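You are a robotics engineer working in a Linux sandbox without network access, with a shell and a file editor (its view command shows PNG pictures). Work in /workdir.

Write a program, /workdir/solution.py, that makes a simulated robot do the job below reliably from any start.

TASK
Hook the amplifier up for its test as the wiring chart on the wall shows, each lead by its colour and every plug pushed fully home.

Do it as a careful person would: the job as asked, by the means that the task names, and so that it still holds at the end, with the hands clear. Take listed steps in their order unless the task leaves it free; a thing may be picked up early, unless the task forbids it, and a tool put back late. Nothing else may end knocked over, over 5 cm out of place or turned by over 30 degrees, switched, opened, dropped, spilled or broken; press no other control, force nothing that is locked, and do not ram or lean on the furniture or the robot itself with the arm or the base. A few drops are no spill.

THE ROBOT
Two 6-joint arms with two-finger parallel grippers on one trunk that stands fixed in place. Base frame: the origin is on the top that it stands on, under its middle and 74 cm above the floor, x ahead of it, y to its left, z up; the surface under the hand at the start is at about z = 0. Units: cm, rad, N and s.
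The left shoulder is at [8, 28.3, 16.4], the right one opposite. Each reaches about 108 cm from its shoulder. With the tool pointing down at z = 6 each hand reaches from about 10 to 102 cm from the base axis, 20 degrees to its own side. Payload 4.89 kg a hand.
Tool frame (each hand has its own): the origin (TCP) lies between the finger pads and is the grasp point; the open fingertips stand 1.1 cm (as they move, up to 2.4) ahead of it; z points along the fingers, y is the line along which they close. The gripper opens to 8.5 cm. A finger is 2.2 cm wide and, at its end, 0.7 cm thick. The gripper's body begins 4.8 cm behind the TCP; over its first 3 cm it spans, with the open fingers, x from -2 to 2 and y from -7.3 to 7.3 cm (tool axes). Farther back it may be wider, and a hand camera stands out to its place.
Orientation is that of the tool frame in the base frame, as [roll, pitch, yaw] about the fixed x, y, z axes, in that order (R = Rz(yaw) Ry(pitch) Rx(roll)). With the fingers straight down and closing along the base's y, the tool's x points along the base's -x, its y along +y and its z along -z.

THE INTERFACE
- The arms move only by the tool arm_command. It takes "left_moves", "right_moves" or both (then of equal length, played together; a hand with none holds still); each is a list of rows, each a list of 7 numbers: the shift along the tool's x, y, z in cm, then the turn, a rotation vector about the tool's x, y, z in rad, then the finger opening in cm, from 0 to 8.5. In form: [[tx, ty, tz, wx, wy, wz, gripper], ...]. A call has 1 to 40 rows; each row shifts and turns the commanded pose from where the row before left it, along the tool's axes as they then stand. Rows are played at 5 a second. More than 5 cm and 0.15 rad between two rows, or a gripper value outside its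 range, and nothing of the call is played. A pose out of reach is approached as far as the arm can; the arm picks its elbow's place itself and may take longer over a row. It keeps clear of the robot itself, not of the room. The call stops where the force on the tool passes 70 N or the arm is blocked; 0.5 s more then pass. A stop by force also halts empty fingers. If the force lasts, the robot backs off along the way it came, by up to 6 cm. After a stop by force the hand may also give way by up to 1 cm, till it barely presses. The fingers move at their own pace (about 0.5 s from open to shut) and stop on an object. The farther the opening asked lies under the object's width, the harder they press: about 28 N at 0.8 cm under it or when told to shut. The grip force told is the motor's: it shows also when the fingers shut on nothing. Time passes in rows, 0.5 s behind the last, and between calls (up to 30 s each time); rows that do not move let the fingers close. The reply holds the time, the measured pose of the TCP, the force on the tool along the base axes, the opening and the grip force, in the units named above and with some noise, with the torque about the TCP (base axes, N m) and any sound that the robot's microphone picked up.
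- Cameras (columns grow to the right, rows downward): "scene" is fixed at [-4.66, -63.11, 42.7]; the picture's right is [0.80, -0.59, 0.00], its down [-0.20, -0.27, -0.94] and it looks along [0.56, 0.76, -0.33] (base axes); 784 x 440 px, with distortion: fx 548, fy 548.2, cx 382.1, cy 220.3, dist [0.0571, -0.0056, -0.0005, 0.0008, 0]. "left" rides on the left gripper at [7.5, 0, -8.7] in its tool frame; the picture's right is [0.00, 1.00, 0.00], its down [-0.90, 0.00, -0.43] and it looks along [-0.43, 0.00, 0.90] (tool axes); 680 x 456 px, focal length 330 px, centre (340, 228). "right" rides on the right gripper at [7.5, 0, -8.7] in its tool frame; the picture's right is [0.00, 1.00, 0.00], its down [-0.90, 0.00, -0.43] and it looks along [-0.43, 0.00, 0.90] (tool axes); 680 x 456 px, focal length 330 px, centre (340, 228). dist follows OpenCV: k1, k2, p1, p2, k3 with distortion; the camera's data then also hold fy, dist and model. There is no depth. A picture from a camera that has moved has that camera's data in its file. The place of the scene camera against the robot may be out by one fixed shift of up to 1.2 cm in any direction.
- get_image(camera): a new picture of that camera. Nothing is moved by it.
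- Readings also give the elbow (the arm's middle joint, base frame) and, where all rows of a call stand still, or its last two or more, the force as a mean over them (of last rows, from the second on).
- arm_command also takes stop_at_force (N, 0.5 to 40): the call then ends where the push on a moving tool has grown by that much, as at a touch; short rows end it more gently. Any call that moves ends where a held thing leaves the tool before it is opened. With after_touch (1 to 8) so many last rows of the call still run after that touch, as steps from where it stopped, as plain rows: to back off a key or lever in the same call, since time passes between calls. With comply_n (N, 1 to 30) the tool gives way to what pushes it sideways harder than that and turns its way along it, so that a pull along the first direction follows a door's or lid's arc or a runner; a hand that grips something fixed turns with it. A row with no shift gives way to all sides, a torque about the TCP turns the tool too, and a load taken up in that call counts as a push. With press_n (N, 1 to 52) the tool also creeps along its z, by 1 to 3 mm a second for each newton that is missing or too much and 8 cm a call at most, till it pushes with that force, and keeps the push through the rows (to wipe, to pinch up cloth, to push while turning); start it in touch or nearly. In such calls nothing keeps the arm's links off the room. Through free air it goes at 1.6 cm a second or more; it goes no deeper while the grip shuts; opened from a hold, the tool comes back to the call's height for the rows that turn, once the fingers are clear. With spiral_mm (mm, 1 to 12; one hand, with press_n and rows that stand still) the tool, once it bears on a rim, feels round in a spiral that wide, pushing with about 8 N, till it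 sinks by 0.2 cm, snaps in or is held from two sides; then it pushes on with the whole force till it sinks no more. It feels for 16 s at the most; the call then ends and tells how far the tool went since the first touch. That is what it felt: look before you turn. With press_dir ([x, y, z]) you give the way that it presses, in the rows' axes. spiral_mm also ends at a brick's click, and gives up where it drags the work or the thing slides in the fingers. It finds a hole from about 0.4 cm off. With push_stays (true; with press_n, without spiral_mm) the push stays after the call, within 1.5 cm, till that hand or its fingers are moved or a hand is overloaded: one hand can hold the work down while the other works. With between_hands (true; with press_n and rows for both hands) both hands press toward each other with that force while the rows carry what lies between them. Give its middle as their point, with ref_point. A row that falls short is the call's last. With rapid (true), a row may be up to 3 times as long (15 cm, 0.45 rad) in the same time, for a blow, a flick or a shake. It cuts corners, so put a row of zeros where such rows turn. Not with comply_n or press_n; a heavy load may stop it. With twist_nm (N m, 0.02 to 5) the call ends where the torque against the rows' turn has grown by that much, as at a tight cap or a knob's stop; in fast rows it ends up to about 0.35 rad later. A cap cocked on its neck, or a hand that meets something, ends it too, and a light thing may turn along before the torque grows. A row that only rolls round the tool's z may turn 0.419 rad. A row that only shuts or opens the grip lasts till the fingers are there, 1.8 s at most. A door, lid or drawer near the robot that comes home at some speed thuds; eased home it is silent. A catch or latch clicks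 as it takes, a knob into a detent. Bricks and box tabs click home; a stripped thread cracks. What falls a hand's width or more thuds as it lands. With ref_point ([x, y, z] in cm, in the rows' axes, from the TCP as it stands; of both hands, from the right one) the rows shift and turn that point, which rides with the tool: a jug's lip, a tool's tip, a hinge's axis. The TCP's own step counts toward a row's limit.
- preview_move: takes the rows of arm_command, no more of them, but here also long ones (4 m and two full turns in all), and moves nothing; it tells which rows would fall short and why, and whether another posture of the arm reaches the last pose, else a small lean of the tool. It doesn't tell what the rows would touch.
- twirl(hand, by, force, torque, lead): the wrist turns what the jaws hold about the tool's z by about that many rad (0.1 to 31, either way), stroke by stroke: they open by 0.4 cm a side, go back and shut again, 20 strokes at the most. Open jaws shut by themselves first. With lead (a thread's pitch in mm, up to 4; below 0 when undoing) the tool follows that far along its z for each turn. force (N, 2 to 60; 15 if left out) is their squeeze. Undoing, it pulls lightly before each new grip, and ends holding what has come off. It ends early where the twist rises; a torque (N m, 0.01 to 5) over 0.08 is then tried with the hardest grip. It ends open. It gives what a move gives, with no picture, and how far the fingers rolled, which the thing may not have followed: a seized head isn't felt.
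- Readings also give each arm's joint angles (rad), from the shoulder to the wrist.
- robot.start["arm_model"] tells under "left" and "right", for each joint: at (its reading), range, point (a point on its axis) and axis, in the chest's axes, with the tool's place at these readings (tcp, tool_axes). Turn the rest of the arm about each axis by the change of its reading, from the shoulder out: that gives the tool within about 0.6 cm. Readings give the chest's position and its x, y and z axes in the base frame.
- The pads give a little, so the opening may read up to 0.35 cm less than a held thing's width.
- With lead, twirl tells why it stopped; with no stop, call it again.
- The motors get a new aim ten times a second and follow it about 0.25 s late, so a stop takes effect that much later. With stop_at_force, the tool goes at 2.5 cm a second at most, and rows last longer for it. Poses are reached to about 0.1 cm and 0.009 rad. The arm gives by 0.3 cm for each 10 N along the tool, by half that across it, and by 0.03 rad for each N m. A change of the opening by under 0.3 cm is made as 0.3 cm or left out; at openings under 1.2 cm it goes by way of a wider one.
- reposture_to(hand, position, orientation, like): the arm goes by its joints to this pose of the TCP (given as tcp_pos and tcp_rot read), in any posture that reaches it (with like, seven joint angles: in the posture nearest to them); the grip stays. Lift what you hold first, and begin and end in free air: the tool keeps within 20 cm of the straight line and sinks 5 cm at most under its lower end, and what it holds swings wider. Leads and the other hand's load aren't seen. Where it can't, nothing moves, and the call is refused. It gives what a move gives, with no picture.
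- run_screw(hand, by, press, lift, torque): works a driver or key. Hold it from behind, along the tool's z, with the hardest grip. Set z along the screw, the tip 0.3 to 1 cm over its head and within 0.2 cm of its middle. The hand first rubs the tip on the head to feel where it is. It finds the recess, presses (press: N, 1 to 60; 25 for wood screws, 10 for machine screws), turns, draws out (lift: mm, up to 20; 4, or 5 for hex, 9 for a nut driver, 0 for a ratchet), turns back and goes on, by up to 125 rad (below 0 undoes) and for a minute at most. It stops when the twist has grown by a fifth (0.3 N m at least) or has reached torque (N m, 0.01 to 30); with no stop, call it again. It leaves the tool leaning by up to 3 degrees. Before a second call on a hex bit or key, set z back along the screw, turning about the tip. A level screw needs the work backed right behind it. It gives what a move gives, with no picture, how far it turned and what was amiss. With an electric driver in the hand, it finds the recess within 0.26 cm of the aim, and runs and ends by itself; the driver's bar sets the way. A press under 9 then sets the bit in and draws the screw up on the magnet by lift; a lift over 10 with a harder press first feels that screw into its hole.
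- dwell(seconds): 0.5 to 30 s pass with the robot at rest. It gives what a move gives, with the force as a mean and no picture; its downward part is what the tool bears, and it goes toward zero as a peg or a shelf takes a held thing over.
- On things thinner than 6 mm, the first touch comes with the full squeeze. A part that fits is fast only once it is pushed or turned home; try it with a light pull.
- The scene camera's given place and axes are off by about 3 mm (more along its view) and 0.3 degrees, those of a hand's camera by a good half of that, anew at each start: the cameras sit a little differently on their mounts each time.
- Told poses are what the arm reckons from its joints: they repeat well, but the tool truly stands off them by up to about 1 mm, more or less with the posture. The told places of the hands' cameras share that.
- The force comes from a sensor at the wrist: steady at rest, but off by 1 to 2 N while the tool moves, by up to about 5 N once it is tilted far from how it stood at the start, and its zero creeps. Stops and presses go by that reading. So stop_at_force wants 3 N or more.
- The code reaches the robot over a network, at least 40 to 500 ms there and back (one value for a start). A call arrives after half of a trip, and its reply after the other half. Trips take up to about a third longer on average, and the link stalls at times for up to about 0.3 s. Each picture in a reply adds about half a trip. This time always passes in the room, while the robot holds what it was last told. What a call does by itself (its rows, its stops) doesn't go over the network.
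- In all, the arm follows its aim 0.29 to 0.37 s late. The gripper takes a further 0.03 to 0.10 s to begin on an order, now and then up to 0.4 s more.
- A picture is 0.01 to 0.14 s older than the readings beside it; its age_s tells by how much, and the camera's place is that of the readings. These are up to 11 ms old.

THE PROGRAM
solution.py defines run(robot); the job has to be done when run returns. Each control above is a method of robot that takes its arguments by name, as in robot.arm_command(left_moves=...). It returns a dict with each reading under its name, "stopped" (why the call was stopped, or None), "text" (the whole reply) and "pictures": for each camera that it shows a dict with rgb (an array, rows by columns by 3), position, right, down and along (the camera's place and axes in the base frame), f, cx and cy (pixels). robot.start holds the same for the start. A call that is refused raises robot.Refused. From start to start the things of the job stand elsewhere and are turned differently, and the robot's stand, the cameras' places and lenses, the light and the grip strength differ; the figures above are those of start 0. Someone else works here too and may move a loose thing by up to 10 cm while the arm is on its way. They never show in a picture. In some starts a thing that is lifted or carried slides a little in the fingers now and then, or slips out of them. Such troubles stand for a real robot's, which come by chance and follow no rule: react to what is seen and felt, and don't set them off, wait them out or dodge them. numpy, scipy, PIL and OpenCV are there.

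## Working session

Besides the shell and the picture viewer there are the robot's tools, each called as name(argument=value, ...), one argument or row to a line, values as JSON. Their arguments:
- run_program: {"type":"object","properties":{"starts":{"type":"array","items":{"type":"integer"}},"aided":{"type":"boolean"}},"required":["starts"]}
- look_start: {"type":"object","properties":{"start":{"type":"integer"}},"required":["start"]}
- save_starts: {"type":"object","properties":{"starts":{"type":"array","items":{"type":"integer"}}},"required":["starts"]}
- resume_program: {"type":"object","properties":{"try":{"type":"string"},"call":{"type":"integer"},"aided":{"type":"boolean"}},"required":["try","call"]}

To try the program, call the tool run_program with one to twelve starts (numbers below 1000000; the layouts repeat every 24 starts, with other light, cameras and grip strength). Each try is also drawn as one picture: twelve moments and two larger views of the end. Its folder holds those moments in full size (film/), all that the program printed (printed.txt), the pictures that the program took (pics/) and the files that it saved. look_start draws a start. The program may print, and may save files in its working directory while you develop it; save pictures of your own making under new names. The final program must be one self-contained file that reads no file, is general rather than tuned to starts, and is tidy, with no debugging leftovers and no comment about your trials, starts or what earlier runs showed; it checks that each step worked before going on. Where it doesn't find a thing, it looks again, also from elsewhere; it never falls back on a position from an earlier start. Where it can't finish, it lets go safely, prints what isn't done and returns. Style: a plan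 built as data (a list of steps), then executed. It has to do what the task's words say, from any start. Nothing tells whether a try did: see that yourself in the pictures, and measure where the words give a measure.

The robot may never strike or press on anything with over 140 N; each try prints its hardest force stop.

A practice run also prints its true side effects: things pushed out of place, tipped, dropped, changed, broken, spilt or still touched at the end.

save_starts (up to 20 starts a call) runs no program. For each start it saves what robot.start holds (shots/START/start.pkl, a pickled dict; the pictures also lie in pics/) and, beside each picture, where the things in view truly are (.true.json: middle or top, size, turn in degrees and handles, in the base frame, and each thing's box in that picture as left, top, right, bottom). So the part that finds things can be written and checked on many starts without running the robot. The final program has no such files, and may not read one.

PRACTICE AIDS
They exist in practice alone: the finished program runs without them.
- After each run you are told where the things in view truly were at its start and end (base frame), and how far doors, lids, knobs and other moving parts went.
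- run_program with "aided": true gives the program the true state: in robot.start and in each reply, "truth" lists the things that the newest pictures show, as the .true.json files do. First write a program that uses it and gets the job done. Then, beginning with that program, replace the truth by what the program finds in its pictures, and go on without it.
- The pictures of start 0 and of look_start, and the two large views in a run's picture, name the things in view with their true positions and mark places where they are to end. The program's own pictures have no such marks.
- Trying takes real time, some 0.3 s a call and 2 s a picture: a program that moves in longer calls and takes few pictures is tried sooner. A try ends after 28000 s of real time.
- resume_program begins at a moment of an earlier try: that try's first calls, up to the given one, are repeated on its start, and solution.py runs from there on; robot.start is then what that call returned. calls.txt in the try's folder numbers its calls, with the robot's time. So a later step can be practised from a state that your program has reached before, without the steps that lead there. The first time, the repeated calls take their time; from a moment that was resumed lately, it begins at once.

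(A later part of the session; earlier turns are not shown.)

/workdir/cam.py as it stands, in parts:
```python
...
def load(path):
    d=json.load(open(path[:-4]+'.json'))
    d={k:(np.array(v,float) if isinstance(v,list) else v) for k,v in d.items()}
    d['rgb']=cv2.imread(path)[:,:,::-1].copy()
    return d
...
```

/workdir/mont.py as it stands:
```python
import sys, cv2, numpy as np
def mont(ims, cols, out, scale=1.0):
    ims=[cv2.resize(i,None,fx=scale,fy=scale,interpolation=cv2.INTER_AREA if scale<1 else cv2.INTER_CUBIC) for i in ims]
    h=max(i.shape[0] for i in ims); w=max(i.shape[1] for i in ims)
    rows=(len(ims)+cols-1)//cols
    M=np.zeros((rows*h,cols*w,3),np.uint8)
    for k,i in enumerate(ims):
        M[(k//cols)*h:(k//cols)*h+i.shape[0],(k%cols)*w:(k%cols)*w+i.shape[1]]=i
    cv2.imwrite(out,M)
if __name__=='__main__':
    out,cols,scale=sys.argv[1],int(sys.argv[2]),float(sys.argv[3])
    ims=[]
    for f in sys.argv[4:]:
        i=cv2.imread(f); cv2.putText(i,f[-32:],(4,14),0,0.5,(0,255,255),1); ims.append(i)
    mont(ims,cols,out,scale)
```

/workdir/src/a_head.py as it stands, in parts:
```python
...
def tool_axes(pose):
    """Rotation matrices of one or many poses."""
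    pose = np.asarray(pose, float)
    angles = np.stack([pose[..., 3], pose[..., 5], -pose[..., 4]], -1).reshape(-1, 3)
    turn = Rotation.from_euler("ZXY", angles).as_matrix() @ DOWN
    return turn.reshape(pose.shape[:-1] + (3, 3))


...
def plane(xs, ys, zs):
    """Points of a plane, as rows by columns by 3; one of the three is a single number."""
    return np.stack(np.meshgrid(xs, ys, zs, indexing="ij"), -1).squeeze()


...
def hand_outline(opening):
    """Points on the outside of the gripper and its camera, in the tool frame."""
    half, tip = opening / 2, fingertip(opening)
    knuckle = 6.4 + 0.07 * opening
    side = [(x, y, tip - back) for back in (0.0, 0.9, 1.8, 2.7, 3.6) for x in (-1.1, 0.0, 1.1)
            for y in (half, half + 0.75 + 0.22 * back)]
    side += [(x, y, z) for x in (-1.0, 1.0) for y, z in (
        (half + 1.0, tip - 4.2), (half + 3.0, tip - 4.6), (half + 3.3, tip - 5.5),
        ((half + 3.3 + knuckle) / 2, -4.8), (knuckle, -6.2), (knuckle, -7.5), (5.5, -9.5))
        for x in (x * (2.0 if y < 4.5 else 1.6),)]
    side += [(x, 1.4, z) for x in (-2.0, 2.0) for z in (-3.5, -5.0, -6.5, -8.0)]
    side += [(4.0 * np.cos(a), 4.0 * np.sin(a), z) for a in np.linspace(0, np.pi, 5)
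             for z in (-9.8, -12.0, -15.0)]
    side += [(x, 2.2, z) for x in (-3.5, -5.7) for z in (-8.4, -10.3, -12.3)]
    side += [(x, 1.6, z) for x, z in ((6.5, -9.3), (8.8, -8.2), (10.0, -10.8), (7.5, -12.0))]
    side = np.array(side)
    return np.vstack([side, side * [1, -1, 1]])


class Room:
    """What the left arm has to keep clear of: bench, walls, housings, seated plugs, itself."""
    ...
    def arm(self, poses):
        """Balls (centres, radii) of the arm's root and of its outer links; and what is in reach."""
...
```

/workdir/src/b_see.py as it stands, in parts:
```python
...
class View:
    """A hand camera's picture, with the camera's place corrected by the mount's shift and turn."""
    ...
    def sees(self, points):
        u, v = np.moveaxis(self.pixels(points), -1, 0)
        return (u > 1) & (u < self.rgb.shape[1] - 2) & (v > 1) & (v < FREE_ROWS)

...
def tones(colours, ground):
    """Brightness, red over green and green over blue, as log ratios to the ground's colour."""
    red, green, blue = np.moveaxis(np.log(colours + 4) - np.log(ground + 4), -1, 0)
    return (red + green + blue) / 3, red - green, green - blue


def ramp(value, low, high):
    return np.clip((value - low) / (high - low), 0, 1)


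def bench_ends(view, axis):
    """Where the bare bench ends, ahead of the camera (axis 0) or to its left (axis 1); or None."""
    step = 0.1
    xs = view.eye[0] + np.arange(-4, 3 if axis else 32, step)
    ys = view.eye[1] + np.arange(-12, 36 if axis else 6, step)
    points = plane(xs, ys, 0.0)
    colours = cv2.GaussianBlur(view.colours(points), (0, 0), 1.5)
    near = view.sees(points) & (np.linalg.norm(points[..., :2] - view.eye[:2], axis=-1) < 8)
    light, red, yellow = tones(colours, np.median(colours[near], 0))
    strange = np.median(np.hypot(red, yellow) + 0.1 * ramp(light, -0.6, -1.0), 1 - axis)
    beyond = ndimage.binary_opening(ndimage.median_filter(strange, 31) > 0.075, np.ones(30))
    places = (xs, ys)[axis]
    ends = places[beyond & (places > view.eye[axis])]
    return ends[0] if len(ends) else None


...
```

```bash
cd /workdir; cat > /tmp/an.py <<'E'
import pickle,numpy as np,sys
np.set_printoptions(suppress=True,precision=2,linewidth=200)
exec(open('/workdir/src/a_head.py').read())
out=pickle.load(open('/workdir/runs/006_start7/prev.pkl','rb'))
st=pickle.load(open('/workdir/shots/7/start.pkl','rb'))
room=Room(st); room.wall=room.face=200
print(room.shoulder,room.upper_offset)
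print(np.array(st["arm_model"]["left"]["point"]) + st["chest position"])
import re,collections
okp=[];bad=[]
for p,g,n,t in out:
    way=p+np.linspace(0,1,n+1)[1:,None]*(g-p)
    ok='every row is in reach' in t
    first=int(re.search(r'row (\d+)',t).group(1)) if not ok else n+1
    okp+=list(way[:first-1])
    if not ok and 'other arm' not in t: bad.append(way[first-1])
okp=np.array(okp);bad=np.array(bad)
def terms(way):
    (root, root_r), (outer, outer_r), (elbow, elbow_r), able = room.arm(way)
    hand = way[:, None, :3] + hand_outline(2.0) @ tool_axes(way).transpose(0, 2, 1)
    own = np.linalg.norm(outer[:, :, None] - root[:, None], axis=-1) - outer_r[:, None] - root_r
    oh = np.linalg.norm(hand[:, :, None] - root[:, None], axis=-1) - root_r
    return own,oh,able
own,oh,able=terms(okp)
print('ok min by root: own',own.min((0,1)),'\n hand',oh.min((0,1)), able.mean())
print('ok min by outer',own.min((0,2)))
print(np.percentile(oh.min(1),1,axis=0))
own,oh,able=terms(bad)
H=hand_outline(2.0)
for b,o,h,a in zip(bad,own,oh,able):
    k=np.unravel_index(h.argmin(),h.shape); k2=np.unravel_index(o.argmin(),o.shape)
    print(b,a,'own %.1f'%o.min(),[int(x) for x in k2],'hand %.1f'%h.min(),H[k[0]],int(k[1]))
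E
python /tmp/an.py
```

```text
[ 6.  42.  16.4] 13.802800440490328
[[ 6.   42.   16.4 ]
 [14.57 31.18 16.4 ]
 [14.57 31.18 16.4 ]
 [-7.47 30.44 55.03]
 [23.24 54.77 53.79]
 [31.13 44.82 53.79]
 [38.97 51.03 43.79]]
ok min by root: own [12.17  8.66  1.24  3.79  3.5   3.32  2.45  2.22  3.46  5.82  8.87 12.33] 
 hand [-5.89 -4.81 -5.27 -5.63 -5.29 -5.5  -4.92 -4.02 -4.79 -3.55 -4.68 -3.93] 0.9991039426523297
ok min by outer [ 1.24  1.9   3.79  3.49  2.22  4.52  6.51  9.13 10.48  7.26  4.72]
[ 1.1  -0.23 -2.4  -2.42 -2.26 -2.01 -1.83 -1.63 -0.78  0.35  1.46  2.87]
[27.24 33.81 11.44 -0.22  0.26  0.27] True own 2.2 [0, 2] hand -1.6 [20.48  6.54 -6.2 ] 1
[21.79 26.49 20.18  1.66 -0.28  0.07] True own 12.6 [10, 5] hand 2.9 [-1.1   1.75  2.43] 5
[26.04 50.73 16.75  0.87  0.07 -0.08] True own 11.6 [4, 8] hand -4.2 [20.48 -6.54 -6.2 ] 7
[28.88 39.73 22.56  1.91 -0.1  -0.15] True own 15.3 [4, 8] hand 7.1 [ 4.    4.   -2.17] 5
[34.73 37.88 22.31 -1.29  0.32  0.3 ] True own 13.8 [4, 8] hand 9.8 [-4.   -4.   -2.17] 5
[34.25 27.09  9.96 -0.55  0.36  0.26] True own 2.8 [4, 6] hand -4.1 [32.77 -6.54 -7.5 ] 0
[23.89 46.74 17.3   1.66 -0.11  0.02] True own 11.3 [10, 5] hand -0.3 [ 8.    4.3  -3.07] 5
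[17.96 34.82 18.59 -0.23  0.01  0.26] True own 10.4 [10, 4] hand -1.3 [ 8.   -4.3  -3.07] 4
[22.29 46.44 14.63 -0.05 -0.18  0.11] True own 10.3 [0, 2] hand -1.1 [12.8  -5.42 -4.8 ] 2
[31.72 36.81  8.58  1.37  0.1  -0.25] False own 1.6 [0, 2] hand 6.2 [12.8   5.42 -4.8 ] 5
[27.33 34.75  9.88 -0.43  0.05 -0.24] True own 7.9 [0, 2] hand -3.6 [20.48 -6.54 -6.2 ] 3
[24.92 37.73 18.2  -1.34  0.05 -0.24] True own 15.1 [10, 5] hand 5.1 [-4.   -4.   -2.17] 5
[29.44 37.51 10.68  0.45  0.25  0.16] True own 4.9 [4, 7] hand -2.1 [20.48  6.54 -6.2 ] 4
[19.8  31.3  10.97  0.31  0.18  0.1 ] True own 4.3 [0, 2] hand -3.7 [12.8   5.42 -4.8 ] 4
[26.4  35.57 13.35  1.41 -0.06 -0.09] True own 8.1 [0, 2] hand 0.1 [12.8   5.42 -4.8 ] 5
[22.42 40.53 11.21  0.23 -0.2   0.09] True own 8.7 [0, 2] hand -3.7 [12.8  -5.42 -4.8 ] 4
[21.05 38.79 16.65  0.19 -0.02  0.05] False own 8.7 [10, 4] hand -2.3 [ 8.   -4.3  -3.07] 4
[19.47 43.2  16.15 -0.87 -0.34 -0.28] True own 11.8 [10, 4] hand 3.0 [-4.   -4.   -2.17] 4
[18.16 46.79 11.57  0.31 -0.3   0.45] True own 7.3 [0, 2] hand -4.1 [12.8  -5.42 -4.8 ] 4
[11.23 28.12 24.1   0.14 -0.46 -0.05] True own 14.2 [10, 5] hand -0.2 [ 0.   -1.    2.43] 5
[23.46 34.03  7.8  -1.97 -0.22  0.08] False own 0.7 [0, 2] hand 3.0 [-12.8   -5.42  -4.8 ] 5
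[28.   29.76 16.07 -0.49  0.3  -0.23] True own 9.1 [10, 5] hand -2.8 [12.8  -5.42 -4.8 ] 4
[19.17 50.15 21.79 -0.4  -0.34  0.31] True own 12.6 [4, 8] hand 4.2 [ 8.   -4.3  -3.07] 2
[16.89 34.18 19.94  1.66  0.22  0.11] True own 12.6 [10, 4] hand 2.4 [ 8.    4.3  -3.07] 5
[10.44  7.97  4.96 -0.59  0.26  0.55] True own 16.4 [4, 9] hand 6.4 [32.77  6.54 -7.5 ] 5
[12.2  22.92  3.14  1.47 -0.12  0.49] True own 5.2 [0, 2] hand -1.1 [-20.48   6.54  -6.2 ] 1
[26.79 29.58 16.67  0.51  0.28 -0.18] True own 7.2 [0, 2] hand -3.1 [20.48  6.54 -6.2 ] 5
[10.32  7.6   6.61  0.83  0.37 -0.26] True own 13.4 [4, 8] hand 10.6 [-32.77   6.54  -7.5 ] 2
[25.22 19.74 10.39 -1.4   0.34  0.17] True own 2.5 [0, 2] hand 2.9 [20.48 -6.54 -6.2 ] 0
[20.99 30.11 11.5  -0.45 -0.03 -0.02] True own 7.5 [0, 2] hand -4.8 [12.8  -5.42 -4.8 ] 4
[21.61 39.06  9.08 -1.25 -0.19  0.31] False own 0.1 [10, 4] hand -1.1 [ 0.  -4.  -9.8] 4
[26.26 42.42 19.59 -0.3   0.11  0.17] True own 11.9 [4, 8] hand -1.8 [20.48 -6.54 -6.2 ] 2
[25.85 41.47 19.16 -0.59  0.25  0.37] False own 7.3 [10, 5] hand -1.4 [12.8  -5.42 -4.8 ] 3
[33.95 33.66 12.33  0.22  0.32 -0.36] True own 3.5 [0, 2] hand 0.2 [ 10.   -1.6 -10.8] 5
[14.93 36.89 19.46  0.73 -0.16  0.46] True own 11.9 [10, 4] hand -0.6 [1.1  1.75 2.43] 3
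[11.47  8.55 10.52  0.65  0.59 -0.09] True own 17.4 [4, 9] hand 17.3 [-20.48   6.54  -6.2 ] 2
[19.91 36.05 13.87 -0.01  0.11  0.28] True own 6.4 [0, 2] hand -4.5 [12.8   5.42 -4.8 ] 2
[17.21 41.   21.11  1.43  0.37  0.45] True own 13.8 [10, 4] hand 1.4 [12.8   5.42 -4.8 ] 5
[27.81 44.81 19.91 -1.17  0.4  -0.26] True own 16.7 [10, 5] hand 4.6 [-1.1  -1.75  2.43] 5
[12.73 -7.1   7.77 -0.88  0.15  0.48] True own 24.1 [4, 11] hand 3.8 [52.43  5.5  -9.5 ] 5
[30.75 49.28 13.82 -0.13  0.18  0.47] True own 2.4 [0, 2] hand -1.3 [20.48 -6.54 -6.2 ] 1
[26.08 35.57 22.57 -0.59  0.26 -0.01] False own 12.7 [10, 5] hand -1.0 [20.48 -6.54 -6.2 ] 2
[21.54 25.41 18.89  1.91 -0.44  0.54] True own 10.5 [10, 5] hand -3.9 [-20.48   6.54  -6.2 ] 2
[18.74 44.92 19.9  -1.47 -0.22 -0.15] True own 11.5 [10, 4] hand -0.4 [-12.8   -5.42  -4.8 ] 6
[30.35 30.12 10.54 -1.45  0.41  0.12] True own 5.4 [0, 2] hand 5.4 [ 0.  -4.  -9.8] 5
[22.3  34.21  7.31 -0.99 -0.08 -0.14] True own 5.2 [0, 2] hand 0.3 [20.48 -6.54 -6.2 ] 2
```

```bash
cd /workdir; python - <<'E'
s=open('src/a_head.py').read()
old=s[s.index("    side += [(x, y, z) for x in (-1.0, 1.0) for y, z in ("):s.index("    side += [(x, 1.4, z) for x in (-2.0, 2.0)")]
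new='''    linkage = ((half + 1.0, tip - 4.2), (half + 3.0, tip - 4.6), (half + 3.3, tip - 5.5),
               ((half + 3.3 + knuckle) / 2, -4.8), (knuckle, -6.2), (knuckle, -7.5), (5.5, -9.5))
    side += [(x * (2.0 if y < 4.5 else 1.6), y, z) for x in (-1, 1) for y, z in linkage]
'''
open('src/a_head.py','w').write(s.replace(old,new))
E
python /tmp/an.py
```

```text
[ 6.  42.  16.4] 13.802800440490328
[[ 6.   42.   16.4 ]
 [14.57 31.18 16.4 ]
 [14.57 31.18 16.4 ]
 [-7.47 30.44 55.03]
 [23.24 54.77 53.79]
 [31.13 44.82 53.79]
 [38.97 51.03 43.79]]
ok min by root: own [12.17  8.66  1.24  3.79  3.5   3.32  2.45  2.22  3.46  5.82  8.87 12.33] 
 hand [ 5.17  4.66  3.52  1.68  1.38  1.51  4.41  6.63  8.7  11.61 13.8  16.59] 0.9991039426523297
ok min by outer [ 1.24  1.9   3.79  3.49  2.22  4.52  6.51  9.13 10.48  7.26  4.72]
[11.41 10.04  7.48  6.4   5.7   5.83  8.45 10.91 13.2  15.96 18.99 22.25]
[27.24 33.81 11.44 -0.22  0.26  0.27] True own 2.2 [0, 2] hand 2.1 [ 10.   -1.6 -10.8] 4
[21.79 26.49 20.18  1.66 -0.28  0.07] True own 12.6 [10, 5] hand 2.9 [-2.    4.   -2.17] 5
[26.04 50.73 16.75  0.87  0.07 -0.08] True own 11.6 [4, 8] hand 4.2 [ 8.8 -1.6 -8.2] 5
[28.88 39.73 22.56  1.91 -0.1  -0.15] True own 15.3 [4, 8] hand 7.3 [ 2.    4.   -2.17] 5
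[34.73 37.88 22.31 -1.29  0.32  0.3 ] True own 13.8 [4, 8] hand 8.6 [-1.6  -6.54 -6.2 ] 5
[34.25 27.09  9.96 -0.55  0.36  0.26] True own 2.8 [4, 6] hand 10.3 [ 10.   -1.6 -10.8] 4
[23.89 46.74 17.3   1.66 -0.11  0.02] True own 11.3 [10, 5] hand 2.8 [ 2.    4.   -2.17] 4
[17.96 34.82 18.59 -0.23  0.01  0.26] True own 10.4 [10, 4] hand 3.3 [ 2.   -4.   -2.17] 4
[22.29 46.44 14.63 -0.05 -0.18  0.11] True own 10.3 [0, 2] hand 4.0 [ 1.6  -6.54 -6.2 ] 4
[31.72 36.81  8.58  1.37  0.1  -0.25] False own 1.6 [0, 2] hand 7.2 [ 10.    1.6 -10.8] 5
[27.33 34.75  9.88 -0.43  0.05 -0.24] True own 7.9 [0, 2] hand 3.2 [ 1.6  -6.54 -6.2 ] 5
[24.92 37.73 18.2  -1.34  0.05 -0.24] True own 15.1 [10, 5] hand 5.7 [-2.   -4.   -2.17] 5
[29.44 37.51 10.68  0.45  0.25  0.16] True own 4.9 [4, 7] hand 4.7 [ 10.    1.6 -10.8] 4
[19.8  31.3  10.97  0.31  0.18  0.1 ] True own 4.3 [0, 2] hand -0.5 [ 10.    1.6 -10.8] 5
[26.4  35.57 13.35  1.41 -0.06 -0.09] True own 8.1 [0, 2] hand 2.6 [ 1.6   6.54 -6.2 ] 4
[22.42 40.53 11.21  0.23 -0.2   0.09] True own 8.7 [0, 2] hand 1.1 [ 8.8 -1.6 -8.2] 4
[21.05 38.79 16.65  0.19 -0.02  0.05] False own 8.7 [10, 4] hand 0.1 [ 2.   -4.   -2.17] 5
[19.47 43.2  16.15 -0.87 -0.34 -0.28] True own 11.8 [10, 4] hand 3.0 [-2.   -4.   -2.17] 4
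[18.16 46.79 11.57  0.31 -0.3   0.45] True own 7.3 [0, 2] hand 1.0 [ 8.8 -1.6 -8.2] 3
[11.23 28.12 24.1   0.14 -0.46 -0.05] True own 14.2 [10, 5] hand -0.2 [ 0.   -1.    2.43] 5
[23.46 34.03  7.8  -1.97 -0.22  0.08] False own 0.7 [0, 2] hand 2.9 [-1.6  -6.54 -7.5 ] 4
[28.   29.76 16.07 -0.49  0.3  -0.23] True own 9.1 [10, 5] hand 2.5 [ 8.8 -1.6 -8.2] 4
[19.17 50.15 21.79 -0.4  -0.34  0.31] True own 12.6 [4, 8] hand 5.9 [ 2.   -4.   -2.17] 2
[16.89 34.18 19.94  1.66  0.22  0.11] True own 12.6 [10, 4] hand 2.5 [1.1  1.75 2.43] 4
[10.44  7.97  4.96 -0.59  0.26  0.55] True own 16.4 [4, 9] hand 22.1 [ 10.    1.6 -10.8] 4
[12.2  22.92  3.14  1.47 -0.12  0.49] True own 5.2 [0, 2] hand 2.2 [-1.6   6.54 -7.5 ] 5
[26.79 29.58 16.67  0.51  0.28 -0.18] True own 7.2 [0, 2] hand 3.8 [ 10.    1.6 -10.8] 5
[10.32  7.6   6.61  0.83  0.37 -0.26] True own 13.4 [4, 8] hand 22.7 [-1.6   6.54 -7.5 ] 4
[25.22 19.74 10.39 -1.4   0.34  0.17] True own 2.5 [0, 2] hand 7.2 [ 1.6  -6.54 -7.5 ] 5
[20.99 30.11 11.5  -0.45 -0.03 -0.02] True own 7.5 [0, 2] hand 0.5 [ 8.8 -1.6 -8.2] 4
[21.61 39.06  9.08 -1.25 -0.19  0.31] False own 0.1 [10, 4] hand -2.2 [-1.6 -5.5 -9.5] 4
[26.26 42.42 19.59 -0.3   0.11  0.17] True own 11.9 [4, 8] hand 4.6 [ 1.6  -6.54 -6.2 ] 5
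[25.85 41.47 19.16 -0.59  0.25  0.37] False own 7.3 [10, 5] hand -1.8 [ 2.   -4.   -2.17] 5
[33.95 33.66 12.33  0.22  0.32 -0.36] True own 3.5 [0, 2] hand 0.2 [ 10.   -1.6 -10.8] 5
[14.93 36.89 19.46  0.73 -0.16  0.46] True own 11.9 [10, 4] hand -0.6 [1.1  1.75 2.43] 3
[11.47  8.55 10.52  0.65  0.59 -0.09] True own 17.4 [4, 9] hand 22.4 [-1.6   6.54 -6.2 ] 3
[19.91 36.05 13.87 -0.01  0.11  0.28] True own 6.4 [0, 2] hand -0.9 [ 8.8 -1.6 -8.2] 4
[17.21 41.   21.11  1.43  0.37  0.45] True own 13.8 [10, 4] hand 2.4 [1.1  1.75 2.43] 2
[27.81 44.81 19.91 -1.17  0.4  -0.26] True own 16.7 [10, 5] hand 4.6 [-1.1  -1.75  2.43] 5
[12.73 -7.1   7.77 -0.88  0.15  0.48] True own 24.1 [4, 11] hand 33.7 [ 10.    1.6 -10.8] 8
[30.75 49.28 13.82 -0.13  0.18  0.47] True own 2.4 [0, 2] hand 6.7 [ 10.   -1.6 -10.8] 3
[26.08 35.57 22.57 -0.59  0.26 -0.01] False own 12.7 [10, 5] hand 1.5 [ 1.1  -1.75  2.43] 5
[21.54 25.41 18.89  1.91 -0.44  0.54] True own 10.5 [10, 5] hand 0.3 [-1.1   1.75  2.43] 5
[18.74 44.92 19.9  -1.47 -0.22 -0.15] True own 11.5 [10, 4] hand 2.7 [-2.   -4.   -2.17] 3
[30.35 30.12 10.54 -1.45  0.41  0.12] True own 5.4 [0, 2] hand 2.3 [-1.6  -6.54 -7.5 ] 5
[22.3  34.21  7.31 -0.99 -0.08 -0.14] True own 5.2 [0, 2] hand 2.0 [ 1.6  -6.54 -6.2 ] 4
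```

View /workdir/v/starts.png

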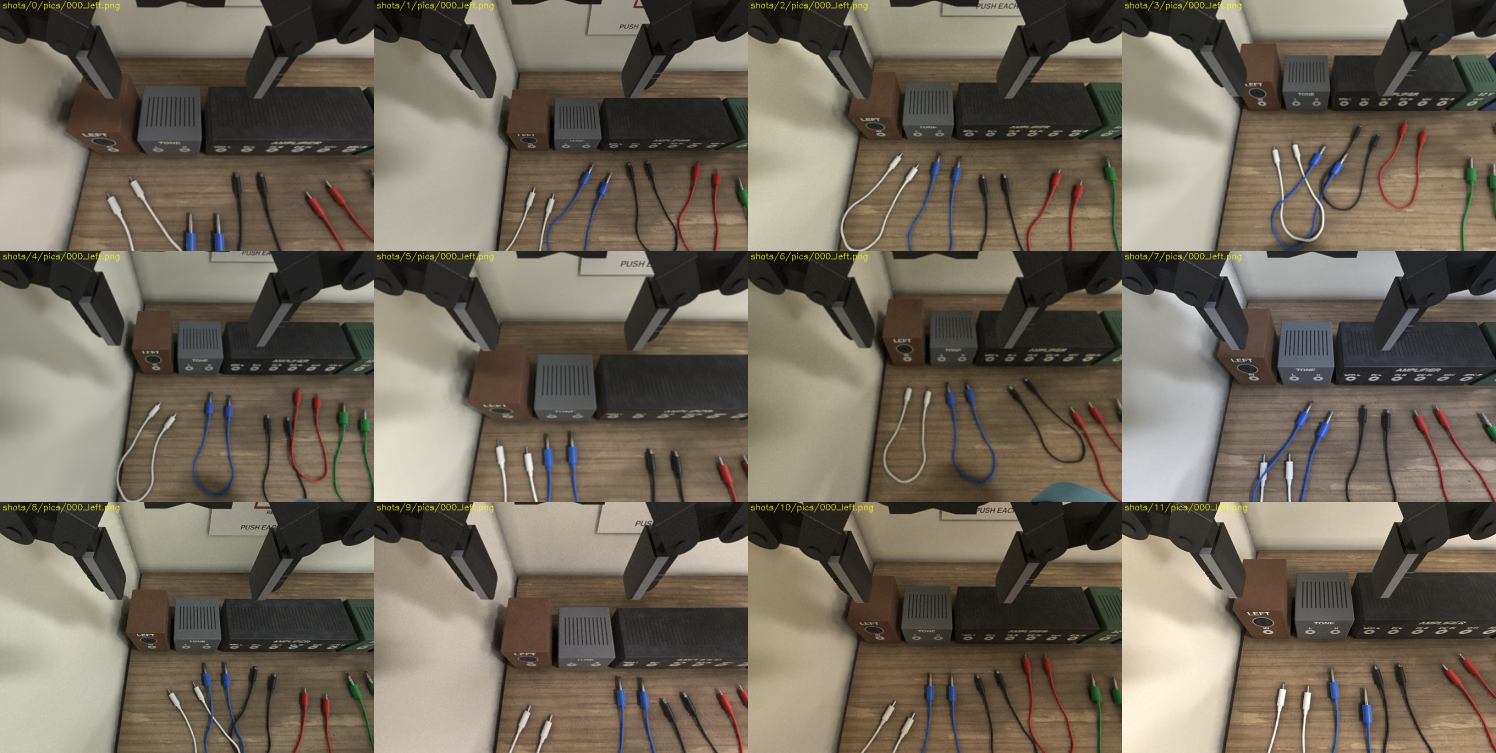

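```bash
cd /workdir; python - <<'E'
import json,pickle,numpy as np
np.set_printoptions(suppress=True,precision=1,linewidth=200)
for s in range(24):
    st=pickle.load(open(f'shots/{s}/start.pkl','rb'))
    print(s,np.array(st['left_tcp_pos']),np.array(st['right_tcp_pos']),np.array(st['pictures']['scene']['position']),np.array(st['chest position']), st['pictures']['left']['f'])
t=json.load(open('shots/0/pics/000_left.true.json'))
print(json.dumps(t)[:1500])
E
cat runs/005_start0/printed.txt | tail -40 | cut -c1-250
```

```text
0 [44.6 34.1 27.9] [47.5  1.2 32. ] [ -4.7 -63.1  42.7] [-0.  -0.  16.4] 329.5
1 [40.4 50.6 37.7] [38.6  3.8 37.2] [  1.4 -55.3  44.2] [ 0.   0.  16.4] 329.5
2 [38.9 40.4 33.4] [38.8 -2.4 37.6] [  9.9 -64.7  40.1] [ 0.   0.  16.4] 329.5
3 [30.9 36.1 33.4] [38.9 -2.  37.2] [  0.3 -66.4  38.7] [ 0.   0.  16.4] 329.5
4 [33.5 45.  36. ] [47.5  1.2 29. ] [ 35.3 -67.9  45.5] [-0.  -0.  16.4] 329.5
5 [41.8 37.5 30. ] [38.8 -0.9 36.2] [ 30.4 -71.7  48.5] [ 0.  -0.  16.4] 329.5
6 [32.2 45.9 33.2] [38.9  0.7 37.6] [ 31.9 -67.7  46.6] [ 0.   0.  16.4] 329.5
7 [39.  51.  29.6] [47.3  4.  28.4] [  3.8 -87.   54.9] [-0.  -0.  16.4] 329.5
8 [40.2 39.2 37.3] [55.9 -4.6 35.2] [  8.2 -70.4  36.4] [-0.   0.  16.4] 329.5
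9 [40.6 51.6 32.7] [38.6  3.7 33.7] [  5.5 -60.7  38.1] [-0.  -0.  16.4] 329.5
10 [39.2 40.2 33.6] [38.7  3.1 35.4] [ 35.2 -69.6  42.8] [ 0.   0.  16.4] 329.5
11 [40.2 44.6 28.5] [38.6  4.3 36.3] [  5.6 -64.7  33.7] [-0.  -0.  16.4] 329.5
12 [30.1 36.7 33.5] [38.8 -0.2 36.8] [ 12.5 -72.2  40.4] [ 0.  -0.  16.4] 329.5
13 [38.1 52.4 37.6] [38.3  6.3 35.6] [  9.7 -60.5  42.8] [-0.   0.  16.4] 329.5
14 [32.7 34.5 29.8] [47.4 -1.6 34.4] [  5.2 -66.1  47. ] [ 0.  -0.  16.4] 329.5
15 [33.5 33.6 31.2] [47.5  0.8 38.4] [ -3.1 -65.7  45.1] [ 0.  -0.  16.4] 329.5
16 [36.  43.  36.4] [47.2  4.5 28.5] [  1.2 -60.9  41.1] [ 0.  -0.  16.4] 329.5
17 [45.7 44.3 34.6] [38.5  4.9 35.6] [ -1.7 -59.   46. ] [ 0.  -0.  16.4] 329.5
18 [34.9 44.  38.1] [38.7  3.5 37.6] [ 20.6 -70.1  36.3] [ 0.  -0.  16.4] 329.5
19 [41.  38.3 37.2] [38.6  4.6 32.7] [  1.6 -62.8  36. ] [-0.  -0.  16.4] 329.5
20 [31.6 35.4 32.5] [56.1 -0.5 33.1] [  12.8 -106.5   55. ] [-0.  -0.  16.4] 329.5
21 [44.5 34.3 34.6] [47.4  1.6 28.2] [  0.3 -65.9  43.3] [ 0.  -0.  16.4] 329.5
22 [30.6 47.1 36.7] [47.4  2.8 32. ] [ 14.3 -67.5  38.7] [-0.   0.  16.4] 329.5
23 [36.7 42.5 29.7] [47.5  0.7 29.7] [ 22.9 -68.6  43.2] [-0.  -0.  16.4] 329.5
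{"time_s": 0.0, "things": [{"name": "blue patch lead", "centre": [21.3, 30.9, 0.3], "corners": [[15.7, 34.0, 0.2], [15.1, 28.1, 0.2], [30.0, 28.4, 0.8], [30.1, 33.2, 0.8]], "top_z": 0.8}, {"name": "blue plug", "centre": [33.3, 33.2, 0.8], "size": [1.5, 1.5, 6.8], "yaw": 89.0, "tilt": 90, "foot_top_z": [0.0, 1.5], "box": [324, 0, 341, 68]}, {"name": "blue plug", "centre": [33.2, 28.4, 0.8], "size": [1.5, 1.5, 6.8], "yaw": 89.0, "tilt": 90, "foot_top_z": [0.0, 1.5], "box": [272, 0, 290, 67]}, {"name": "white patch lead", "centre": [30.3, 39.3, 0.3], "corners": [[23.7, 38.8, 0.2], [26.9, 33.7, 0.2], [39.1, 42.0, 0.6], [36.3, 45.8, 0.6]], "top_z": 0.6, "box": [349, 0, 463, 95]}, {"name": "white plug", "centre": [38.2, 47.3, 0.6], "size": [1.2, 1.2, 5.2], "yaw": 127.0, "tilt": 90, "foot_top_z": [0.0, 1.2], "box": [458, 60, 486, 107]}, {"name": "white plug", "centre": [41.1, 43.4, 0.6], "size": [1.2, 1.2, 5.2], "yaw": 127.0, "tilt": 90, "foot_top_z": [0.0, 1.2], "box": [416, 92, 445, 136]}, {"name": "red patch lead", "centre": [28.9, 3.6, 0.3], "corners": [[22.3, 3.0, 0.2], [23.8, -1.4, 0.2], [37.8, 5.1, 0.6], [35.8, 9.4, 0.6]], "top_z": 0.6, "box": [0, 0, 89, 79]}, {"name": "red plug", "centre": [38.0, 10.4, 0.6], "size": [1.2, 1.2, 5.2], "yaw": 115.0, "tilt": 90, "foot_top_z": [0.0, 1.2], "box": [85, 55, 124, 108]}, {"name": "red plug", "centre": [40.0, 6.1, 0.6], "size": [1.2, 1.2, 5.2], "yaw": 115.0, "tilt": 90, "foot_top_z": [0.0, 1.2], "box": [48, 78, 88, 128]}, {"name": "bla
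left 2 rows t=30.6 real 0.8 [31.79 28.42  4.69] [3.14, 0.086, 3.128] F [-0.2, 0.4, 0.5] open 2.89 0.1 None []
left 5 rows t=32.3 real 1.0 [31.89 28.47  2.63] [-3.138, 0.093, 3.119] F [-0.6, 0.2, 0.4] open 2.89 0.0 None []
left 1 rows t=33.3 real 0.9 [31.89 28.46  2.64] [-3.138, 0.093, 3.119] F [-0.4, 0.4, 0.3] open 1.49 28.1 None []
    ['left_force: [-0.4, 0.4, 0.3]', 'left_mean force: [-0.44, 0.35, 0.42]', 'left_torque: [-0.06, -0.06, 0.0]'] [([33.3, 33.2, 0.8], 89.0, 90), ([33.2, 28.4, 0.8], 89.0, 90)]
tip in tool [-4.51510155 -0.00458449  2.31935353]
left 2 rows t=34.4 real 1.5 [31.9  28.4   7.75] [3.14, 0.084, 3.127] F [-0.6, 0.3, -0.5] open 1.49 27.4 None []
pic real 0.6
left 3 rows t=35.7 real 2.1 [41.32 27.89  6.03] [-3.14, 0.084, 3.138] F [-0.6, 0.5, 0.0] open 1.49 27.6 None []
pic real 0.6
left 1 rows t=36.7 real 1.3 [42.29 27.96  6.28] [-3.139, 0.084, -3.136] F [-0.5, 0.2, 0.0] open 1.49 27.9 None []
pic real 0.4
left 11 rows t=38.9 real 2.8 [42.66 27.96  6.23] [3.136, 0.087, 3.138] F [-0.5, 0.5, -0.2] open 1.49 27.7 stopped in row 8 (left hand): the force on the tool changed by as much as was asked; the commanded pose now lies on the row's line, as far along
    ['left_force: [-0.5, 0.5, -0.2]', 'left_torque: [-0.08, -0.02, 0.0]', "stopped in row 8 (left hand): the force on the tool changed by as much as was asked; the commanded pose now lies on the row's line, as far along as the tool got"] [([36.0, 35.
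tip [47.35955311 27.95150297  4.3117476 ]
pic real 0.4
left 5 rows t=49.3 real 17.6 [45.84 27.51  5.9 ] [-3.128, 0.012, 3.14] F [-1.6, 0.1, 0.0] open 1.49 27.3 stopped in row 5 (left hand): it sank and bears again, or is held from two sides; the commanded pose is now the measured one []
    ['left_force: [-1.6, 0.1, 0.0]', 'left_mean force: [-9.18, 0.36, 0.3]', 'left_torque: [-0.03, -0.06, -0.01]', 'the left tool went since the first touch: [3.18, -0.39, -0.37]', 'heard: snap', 'stopped in row 5 (left hand): it sank and bears again,
tip [50.38254145 27.46665599  3.63526993]
dict_keys(['stopped', 'text', 'time', 'left_tcp_pos', 'left_tcp_rot', 'left_force', 'left_mean force', 'left_torque', 'left_opening', 'left_grip_force', 'left_joint angles', 'left_elbow', 'right_tcp_pos', 'right_tcp_rot', 'right_force', 'right_mean f
pic real 0.6
    ['left_force: [-0.7, 0.1, -0.2]', 'left_mean force: [-0.94, 0.04, -0.1]', 'left_torque: [-0.02, -0.1, 0.0]'] [([36.5, 36.4, 0.8], 130.0, 90), ([47.0, 27.5, 4.0], 90.0, 89)]
left 1 rows t=51.5 real 0.9 [45.84 27.51  5.9 ] [-3.126, 0.014, 3.14] F [-0.4, 0.2, 0.2] open 2.65 0.1 None []
left 1 rows t=52.3 real 0.5 [44.35 27.5   8.86] [-3.142, 0.087, 3.138] F [0.0, 0.5, 0.0] open 2.65 0.1 None []
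    ['taken'] [([36.5, 36.4, 0.8], 130.0, 90), ([47.0, 27.5, 4.0], 90.0, 89)]
left 3 rows t=53.8 real 0.8 [41.39 27.49 16.87] [-3.14, 0.002, -3.136] F [-0.3, 0.3, -0.4] open 2.65 0.0 None []
    ['taken'] [([36.5, 36.4, 0.8], 130.0, 90), ([47.0, 27.5, 4.0], 90.0, 89)]
left 1 rows t=54.8 real 0.5 [39.98 30.05 16.02] [3.141, 0.0, 3.138] F [-0.2, 0.0, 0.6] open 2.65 0.0 None []
[28, 38, 3] {'stopped': None, 'text': "left hand would fall short: row 6, 7 (row 6: the arm would meet the robot's body; short by 2.3 cm and 0.017 rad; no clear posture reaches the last pose from here; it does with the tool turned by [0.0, 0.262, 0.0
[24, 38, 3] {'stopped': None, 'text': "left hand would fall short: row 6, 7, 8 (row 6: the arm would meet the robot's body; short by 1.8 cm and 0.017 rad; no clear posture reaches the last pose from here; it does with the tool turned by [0.0, 0.524, 
[20, 30, 3] {'stopped': None, 'text': "left hand would fall short: row 6, 7, 8 (row 6: the arm would meet the robot's body; short by 2.1 cm and 0.017 rad; no clear posture reaches the last pose from here; it does with the tool turned by [0.262, 0.0, 
[15, 20, 3] {'stopped': None, 'text': "left hand would fall short: row 8, 9, 10 (row 8: the arm would meet the robot's body; short by 1.4 cm and 0.0 rad; no clear posture reaches the last pose from here; it does with the tool turned by [0.0, 0.262, 0
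[14, 5, 3] {'stopped': None, 'text': 'every row is in reach', 'every row is in reach': '', 'truth': [{'name': 'blue patch lead', 'centre': [32.1, 26.2, 1.3], 'corners': [[25.2, 26.5, 0.2], [28.5, 20.8, 0.4], [43.8, 27.5, 4.1], [34.1, 34.4, 0.8]], 'to
left 2 rows t=56.1 real 0.6 [36.   32.97 18.02] [3.141, 0.0, 3.138] F [-0.2, 0.3, -0.1] open 2.65 0.1 None []
left 41 rows t=64.1 real 4.0 [35.96 40.64 18.05] [3.138, -0.002, 3.141] F [0.0, 0.5, 0.4] open 2.65 0.0 stopped in row 34 (left hand): the arm was blocked (forearm on something outside); the commanded pose is now the measured one []
[-0.415, -0.508, 0.0, 2.37, 1.862, 1.574, -0.415]
left 2 rows t=65.2 real 0.7 [35.96 32.97 17.96] [3.136, -0.003, 3.141] F [-0.4, 0.3, 0.2] open 2.65 0.0 None []
left 3 rows t=66.4 real 0.7 [46.11 33.04 18.03] [-3.134, 0.0, 3.141] F [-0.4, 0.3, -0.4] open 2.65 0.1 None []
left 40 rows t=72.5 real 3.1 [46.05 38.12 17.96] [-3.136, 0.002, 3.133] F [-0.2, 0.5, 0.0] open 2.65 0.1 stopped in row 24 (left hand): the arm was blocked (forearm on something outside); the commanded pose is now the measured one []
[-0.246, -0.187, 0.0, 2.178, 1.991, 1.566, -0.255]
left 2 rows t=73.6 real 0.7 [46.   32.96 18.03] [-3.141, -0.002, -3.14] F [0.0, 0.4, 0.3] open 2.65 0.1 None []
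```

```bash
cd /workdir; python - <<'E'
s=open('src/b_see.py').read()
old=s[s.index("    strange = np.median(np.hypot(red, yellow)"):s.index("    places = (xs, ys)[axis]")]
new='''    strange = np.percentile(np.hypot(red, yellow) + 0.1 * ramp(light, -0.6, -1.0), 35, 1 - axis)
    beyond = ndimage.binary_opening(ndimage.median_filter(strange, 15) > 0.065, np.ones(40))
'''
open('src/b_see.py','w').write(s.replace(old,new))
E
cat > /tmp/be.py <<'E'
import pickle,numpy as np,sys
exec(open('/workdir/src/a_head.py').read()); exec(open('/workdir/src/b_see.py').read())
for s in range(24):
    st=pickle.load(open(f'/workdir/shots/{s}/start.pkl','rb'))
    v=View(st['pictures']['left'],np.zeros(6))
    f,w=bench_ends(v,0),bench_ends(v,1)
    print(s,None if f is None else round(f,1),42.5 if s in (5,9,12,13,15,20,22) else 47.5,None if w is None else round(w,1))
E
python /tmp/be.py
```

```text
0 47.5 47.5 54.1
1 47.6 47.5 64.1
2 47.4 47.5 59.1
3 47.5 47.5 54.2
4 47.7 47.5 59.4
5 42.4 42.5 42.9
6 47.4 47.5 59.0
7 47.6 47.5 68.8
8 47.8 47.5 54.2
9 42.6 42.5 64.0
10 42.6 47.5 58.9
11 47.7 47.5 59.1
12 42.3 42.5 54.0
13 42.5 42.5 63.8
14 47.5 47.5 53.6
15 42.2 42.5 53.8
16 47.5 47.5 58.9
17 47.5 47.5 59.1
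18 47.5 47.5 58.9
19 47.0 47.5 57.9
20 42.4 42.5 54.1
21 47.3 47.5 51.9
22 42.5 42.5 59.0
23 47.6 47.5 58.9
```

```bash
cd /workdir; cat > /tmp/be2.py <<'E'
import pickle,numpy as np,sys
np.set_printoptions(suppress=True,precision=2,linewidth=220)
exec(open('/workdir/src/a_head.py').read()); exec(open('/workdir/src/b_see.py').read())
ims=[]
for s,axis in ((5,1),(10,0),(21,1),(19,1)):
    st=pickle.load(open(f'/workdir/shots/{s}/start.pkl','rb'))
    view=View(st['pictures']['left'],np.zeros(6))
    step = 0.1
    xs = view.eye[0] + np.arange(-4, 3 if axis else 32, step)
    ys = view.eye[1] + np.arange(-12, 36 if axis else 6, step)
    points = plane(xs, ys, 0.0)
    colours = cv2.GaussianBlur(view.colours(points), (0, 0), 1.5)
    near = view.sees(points) & (np.linalg.norm(points[..., :2] - view.eye[:2], axis=-1) < 8)
    light, red, yellow = tones(colours, np.median(colours[near], 0))
    print(s,np.median(colours[near], 0))
    P=(xs,ys)[axis]
    for a in (P,np.median(light,1-axis),np.median(red,1-axis),np.median(yellow,1-axis)): print(a[::12][5:32])
    im=colours[::-1,::-1,::-1].astype(np.uint8); ims.append(im)
from mont import mont
mont(ims,2,'v/t.png',1.5)
E
PYTHONPATH=. python /tmp/be2.py
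```

```text
Traceback (most recent call last):
  File "/tmp/be2.py", line 3, in <module>
    exec(open('/workdir/src/a_head.py').read()); exec(open('/workdir/src/b_see.py').read())
    ~~~~^^^^^^^^^^^^^^^^^^^^^^^^^^^^^^^^^^^^^^^
  File "<string>", line 11, in <module>
ModuleNotFoundError: No module named 'cv2'
```

View /workdir/v/t.png

```text
The path /workdir/v/t.png does not exist. Please provide a valid path.
```

```bash
cd /workdir; cat > lib.py <<'E'
import sys,pickle,json,glob,os
sys.path.insert(0,'/workdir')
for _f in sorted(glob.glob('/workdir/src/*.py')): exec(compile(open(_f).read(),_f,'exec'))
from mont import mont
import cam
np.set_printoptions(suppress=True,precision=2,linewidth=220)
E
sed -i '1,3d' /tmp/be2.py; sed -i '1i exec(open("/workdir/lib.py").read())' /tmp/be2.py; python /tmp/be2.py
```

```text
5 [119.88 105.69  91.49]
[31.54 32.74 33.94 35.14 36.34 37.54 38.74 39.94 41.14 42.34 43.54 44.74 45.94 47.14 48.34 49.54 50.74 51.94 53.14 54.34 55.54 56.74 57.94 59.14 60.34 61.54 62.74]
[ 0.11  0.07 -0.03 -0.01 -0.16 -0.04 -0.1  -0.09 -0.27 -0.06  0.48 -0.06  0.08  0.03  0.07  0.14 -0.01 -0.04 -0.11 -0.61  0.38  0.55  0.63  0.65  0.66  0.67  0.67]
[ 0.02  0.02  0.02 -0.46  0.01  0.02  0.02 -0.43  0.02  0.02 -0.1   0.01  0.03  0.03 -0.04 -0.04  0.03  0.03  0.03 -0.09 -0.1  -0.1  -0.1  -0.1  -0.1  -0.1  -0.1 ]
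[ 0.07  0.07  0.05 -0.68  0.05  0.06  0.05 -0.64  0.06  0.06 -0.08  0.07  0.08  0.08 -0.02  0.01  0.09  0.09  0.09 -0.05 -0.06 -0.06 -0.06 -0.06 -0.06 -0.06 -0.06]
10 [98.66 80.94 61.84]
[33.71 34.91 36.11 37.31 38.51 39.71 40.91 42.11 43.31 44.51 45.71 46.91 48.11 49.31 50.51 51.71 52.91 54.11 55.31 56.51 57.71 58.91 60.11 61.31 62.51]
[-0.07 -0.05 -0.04 -0.12  0.04 -0.05  0.03 -0.06 -0.14 -0.17 -0.29 -0.61 -0.56 -0.43 -0.47 -0.15 -0.16 -0.19 -0.53 -0.53 -0.56 -0.58 -0.59 -0.58 -0.33]
[ 0.01  0.    0.    0.02  0.02  0.02  0.02  0.02  0.03  0.02  0.03  0.03 -0.09 -0.1  -0.1  -0.14 -0.14 -0.14 -0.13 -0.12 -0.13 -0.13 -0.12 -0.12 -0.13]
[ 0.03  0.02  0.02  0.04  0.04  0.05  0.05  0.06  0.08  0.08  0.07  0.08 -0.1  -0.09 -0.1  -0.16 -0.16 -0.15 -0.14 -0.13 -0.13 -0.12 -0.11 -0.11 -0.11]
21 [118.14 105.5   88.84]
[28.16 29.36 30.56 31.76 32.96 34.16 35.36 36.56 37.76 38.96 40.16 41.36 42.56 43.76 44.96 46.16 47.36 48.56 49.76 50.96 52.16 53.36 54.56 55.76 56.96 58.16 59.36]
[ 0.12 -0.35 -0.04 -0.05 -0.02 -0.23  0.06  0.04  0.02  0.09  0.08  0.07  0.13  0.19  0.14  0.14  0.14  0.14  0.15  0.13  0.03 -0.06  0.1   0.58  0.69  0.7   0.71]
[-0.51  0.01  0.02  0.01 -0.49  0.02  0.02  0.02  0.02  0.02  0.02  0.02  0.02  0.01  0.02  0.02  0.02  0.02  0.02  0.02  0.02  0.02 -0.11 -0.1  -0.1  -0.1  -0.1 ]
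[-0.7   0.02  0.03  0.02 -0.7   0.04  0.04  0.05  0.04  0.04  0.04  0.05  0.04  0.05  0.05  0.06  0.06  0.06  0.06  0.06  0.06  0.06 -0.12 -0.1  -0.11 -0.11 -0.11]
19 [98.6  84.76 69.14]
[32.4 33.6 34.8 36.  37.2 38.4 39.6 40.8 42.  43.2 44.4 45.6 46.8 48.  49.2 50.4 51.6 52.8 54.  55.2 56.4 57.6 58.8 60.  61.2 62.4 63.6]
[-0.02 -0.04 -0.01 -0.03  0.01 -0.03 -0.03 -0.01  0.02  0.03  0.08  0.09  0.04  0.61  0.06  0.05 -0.06  0.58  0.05  0.09  0.04 -0.06 -0.22  0.13  0.53  0.63  0.65]
[-0.01 -0.01  0.    0.01  0.01  0.   -0.02 -0.01 -0.    0.01  0.02  0.01 -0.   -0.13  0.01  0.01  0.01 -0.12  0.01  0.01  0.01  0.02  0.   -0.12 -0.11 -0.11 -0.11]
[ 0.01  0.01  0.02  0.03  0.03  0.03  0.    0.01  0.03  0.05  0.05  0.05  0.03 -0.12  0.05  0.05  0.04 -0.12  0.05  0.06  0.06  0.07  0.04 -0.12 -0.09 -0.1  -0.1 ]
```

View /workdir/v/t.png

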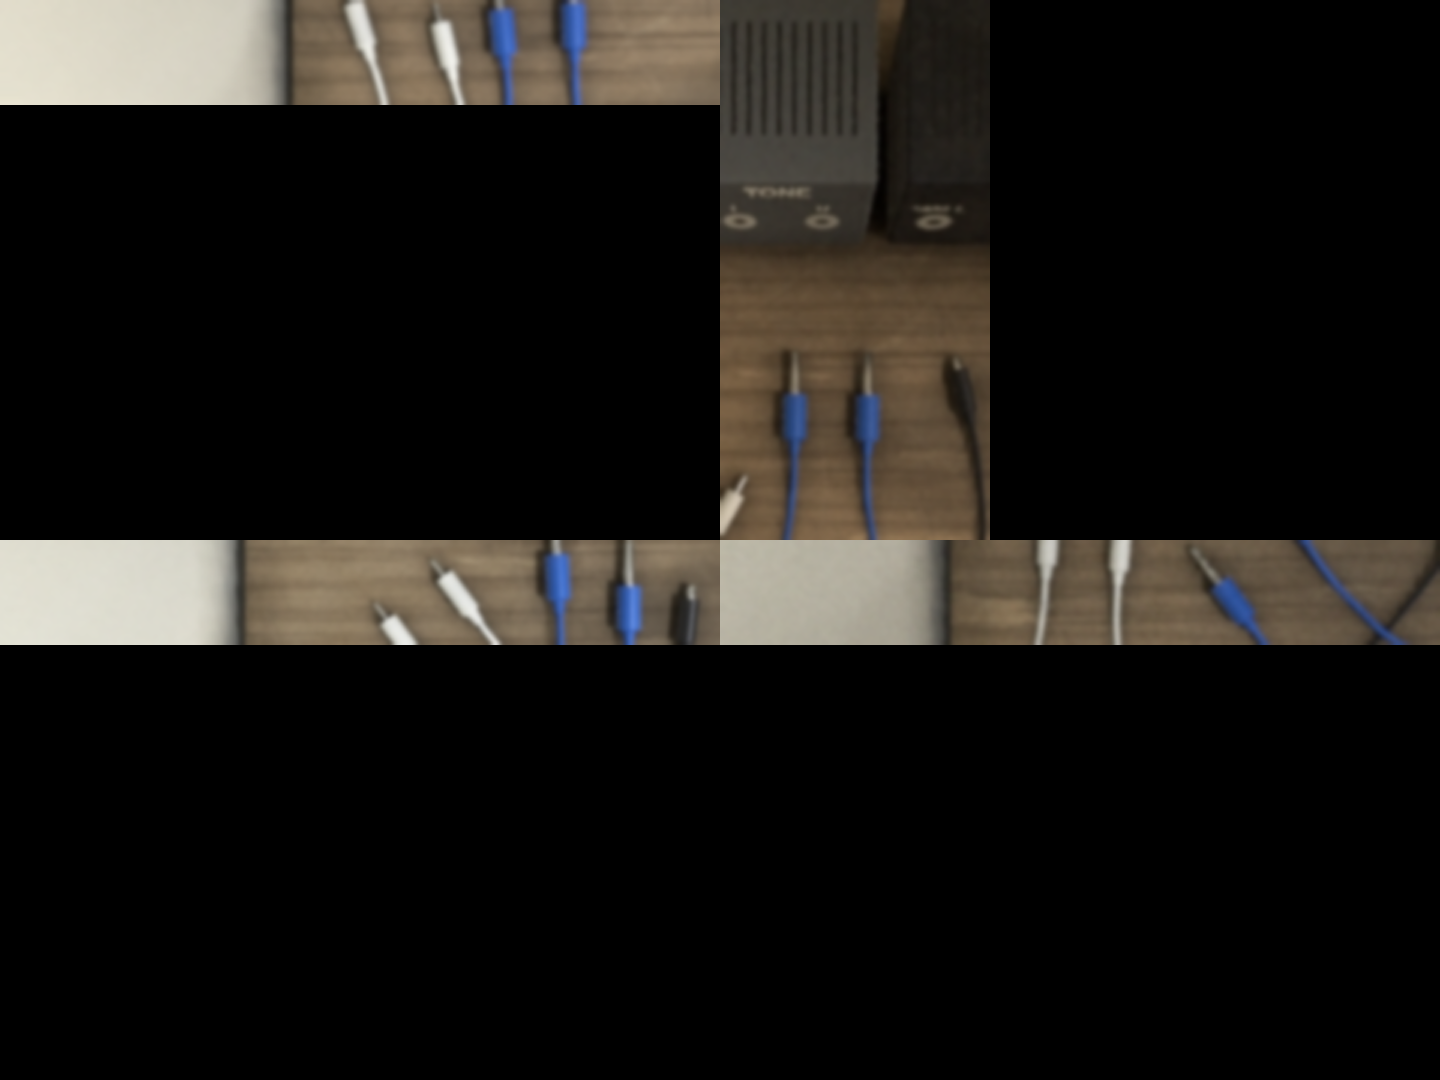

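```bash
cd /workdir; python - <<'E'
s=open('src/b_see.py').read()
old=s[s.index("    strange = np.percentile(np.hypot(red, yellow)"):s.index("    places = (xs, ys)[axis]")]
new='''    cooler = np.median(-red - yellow + 0.1 * ramp(np.abs(light), 0.35, 0.6), 1 - axis)
    beyond = ndimage.binary_opening(ndimage.median_filter(cooler, 9) > 0.08, np.ones(40))
'''
open('src/b_see.py','w').write(s.replace(old,new))
E
python /tmp/be.py | tr '\n' ';'
```

```text
0 47.3 47.5 54.0;1 47.4 47.5 64.2;2 47.2 47.5 59.0;3 47.4 47.5 54.1;4 47.4 47.5 59.3;5 42.1 42.5 54.1;6 47.0 47.5 58.9;7 47.4 47.5 68.7;8 47.6 47.5 54.1;9 42.4 42.5 63.9;10 47.3 47.5 59.0;11 47.4 47.5 59.0;12 42.0 42.5 53.9;13 42.3 42.5 63.7;14 47.3 47.5 53.5;15 42.1 42.5 53.8;16 47.2 47.5 58.8;17 47.1 47.5 59.0;18 47.2 47.5 58.7;19 47.1 47.5 59.1;20 42.2 42.5 54.0;21 47.1 47.5 53.9;22 42.2 42.5 58.9;23 47.4 47.5 58.7;
```

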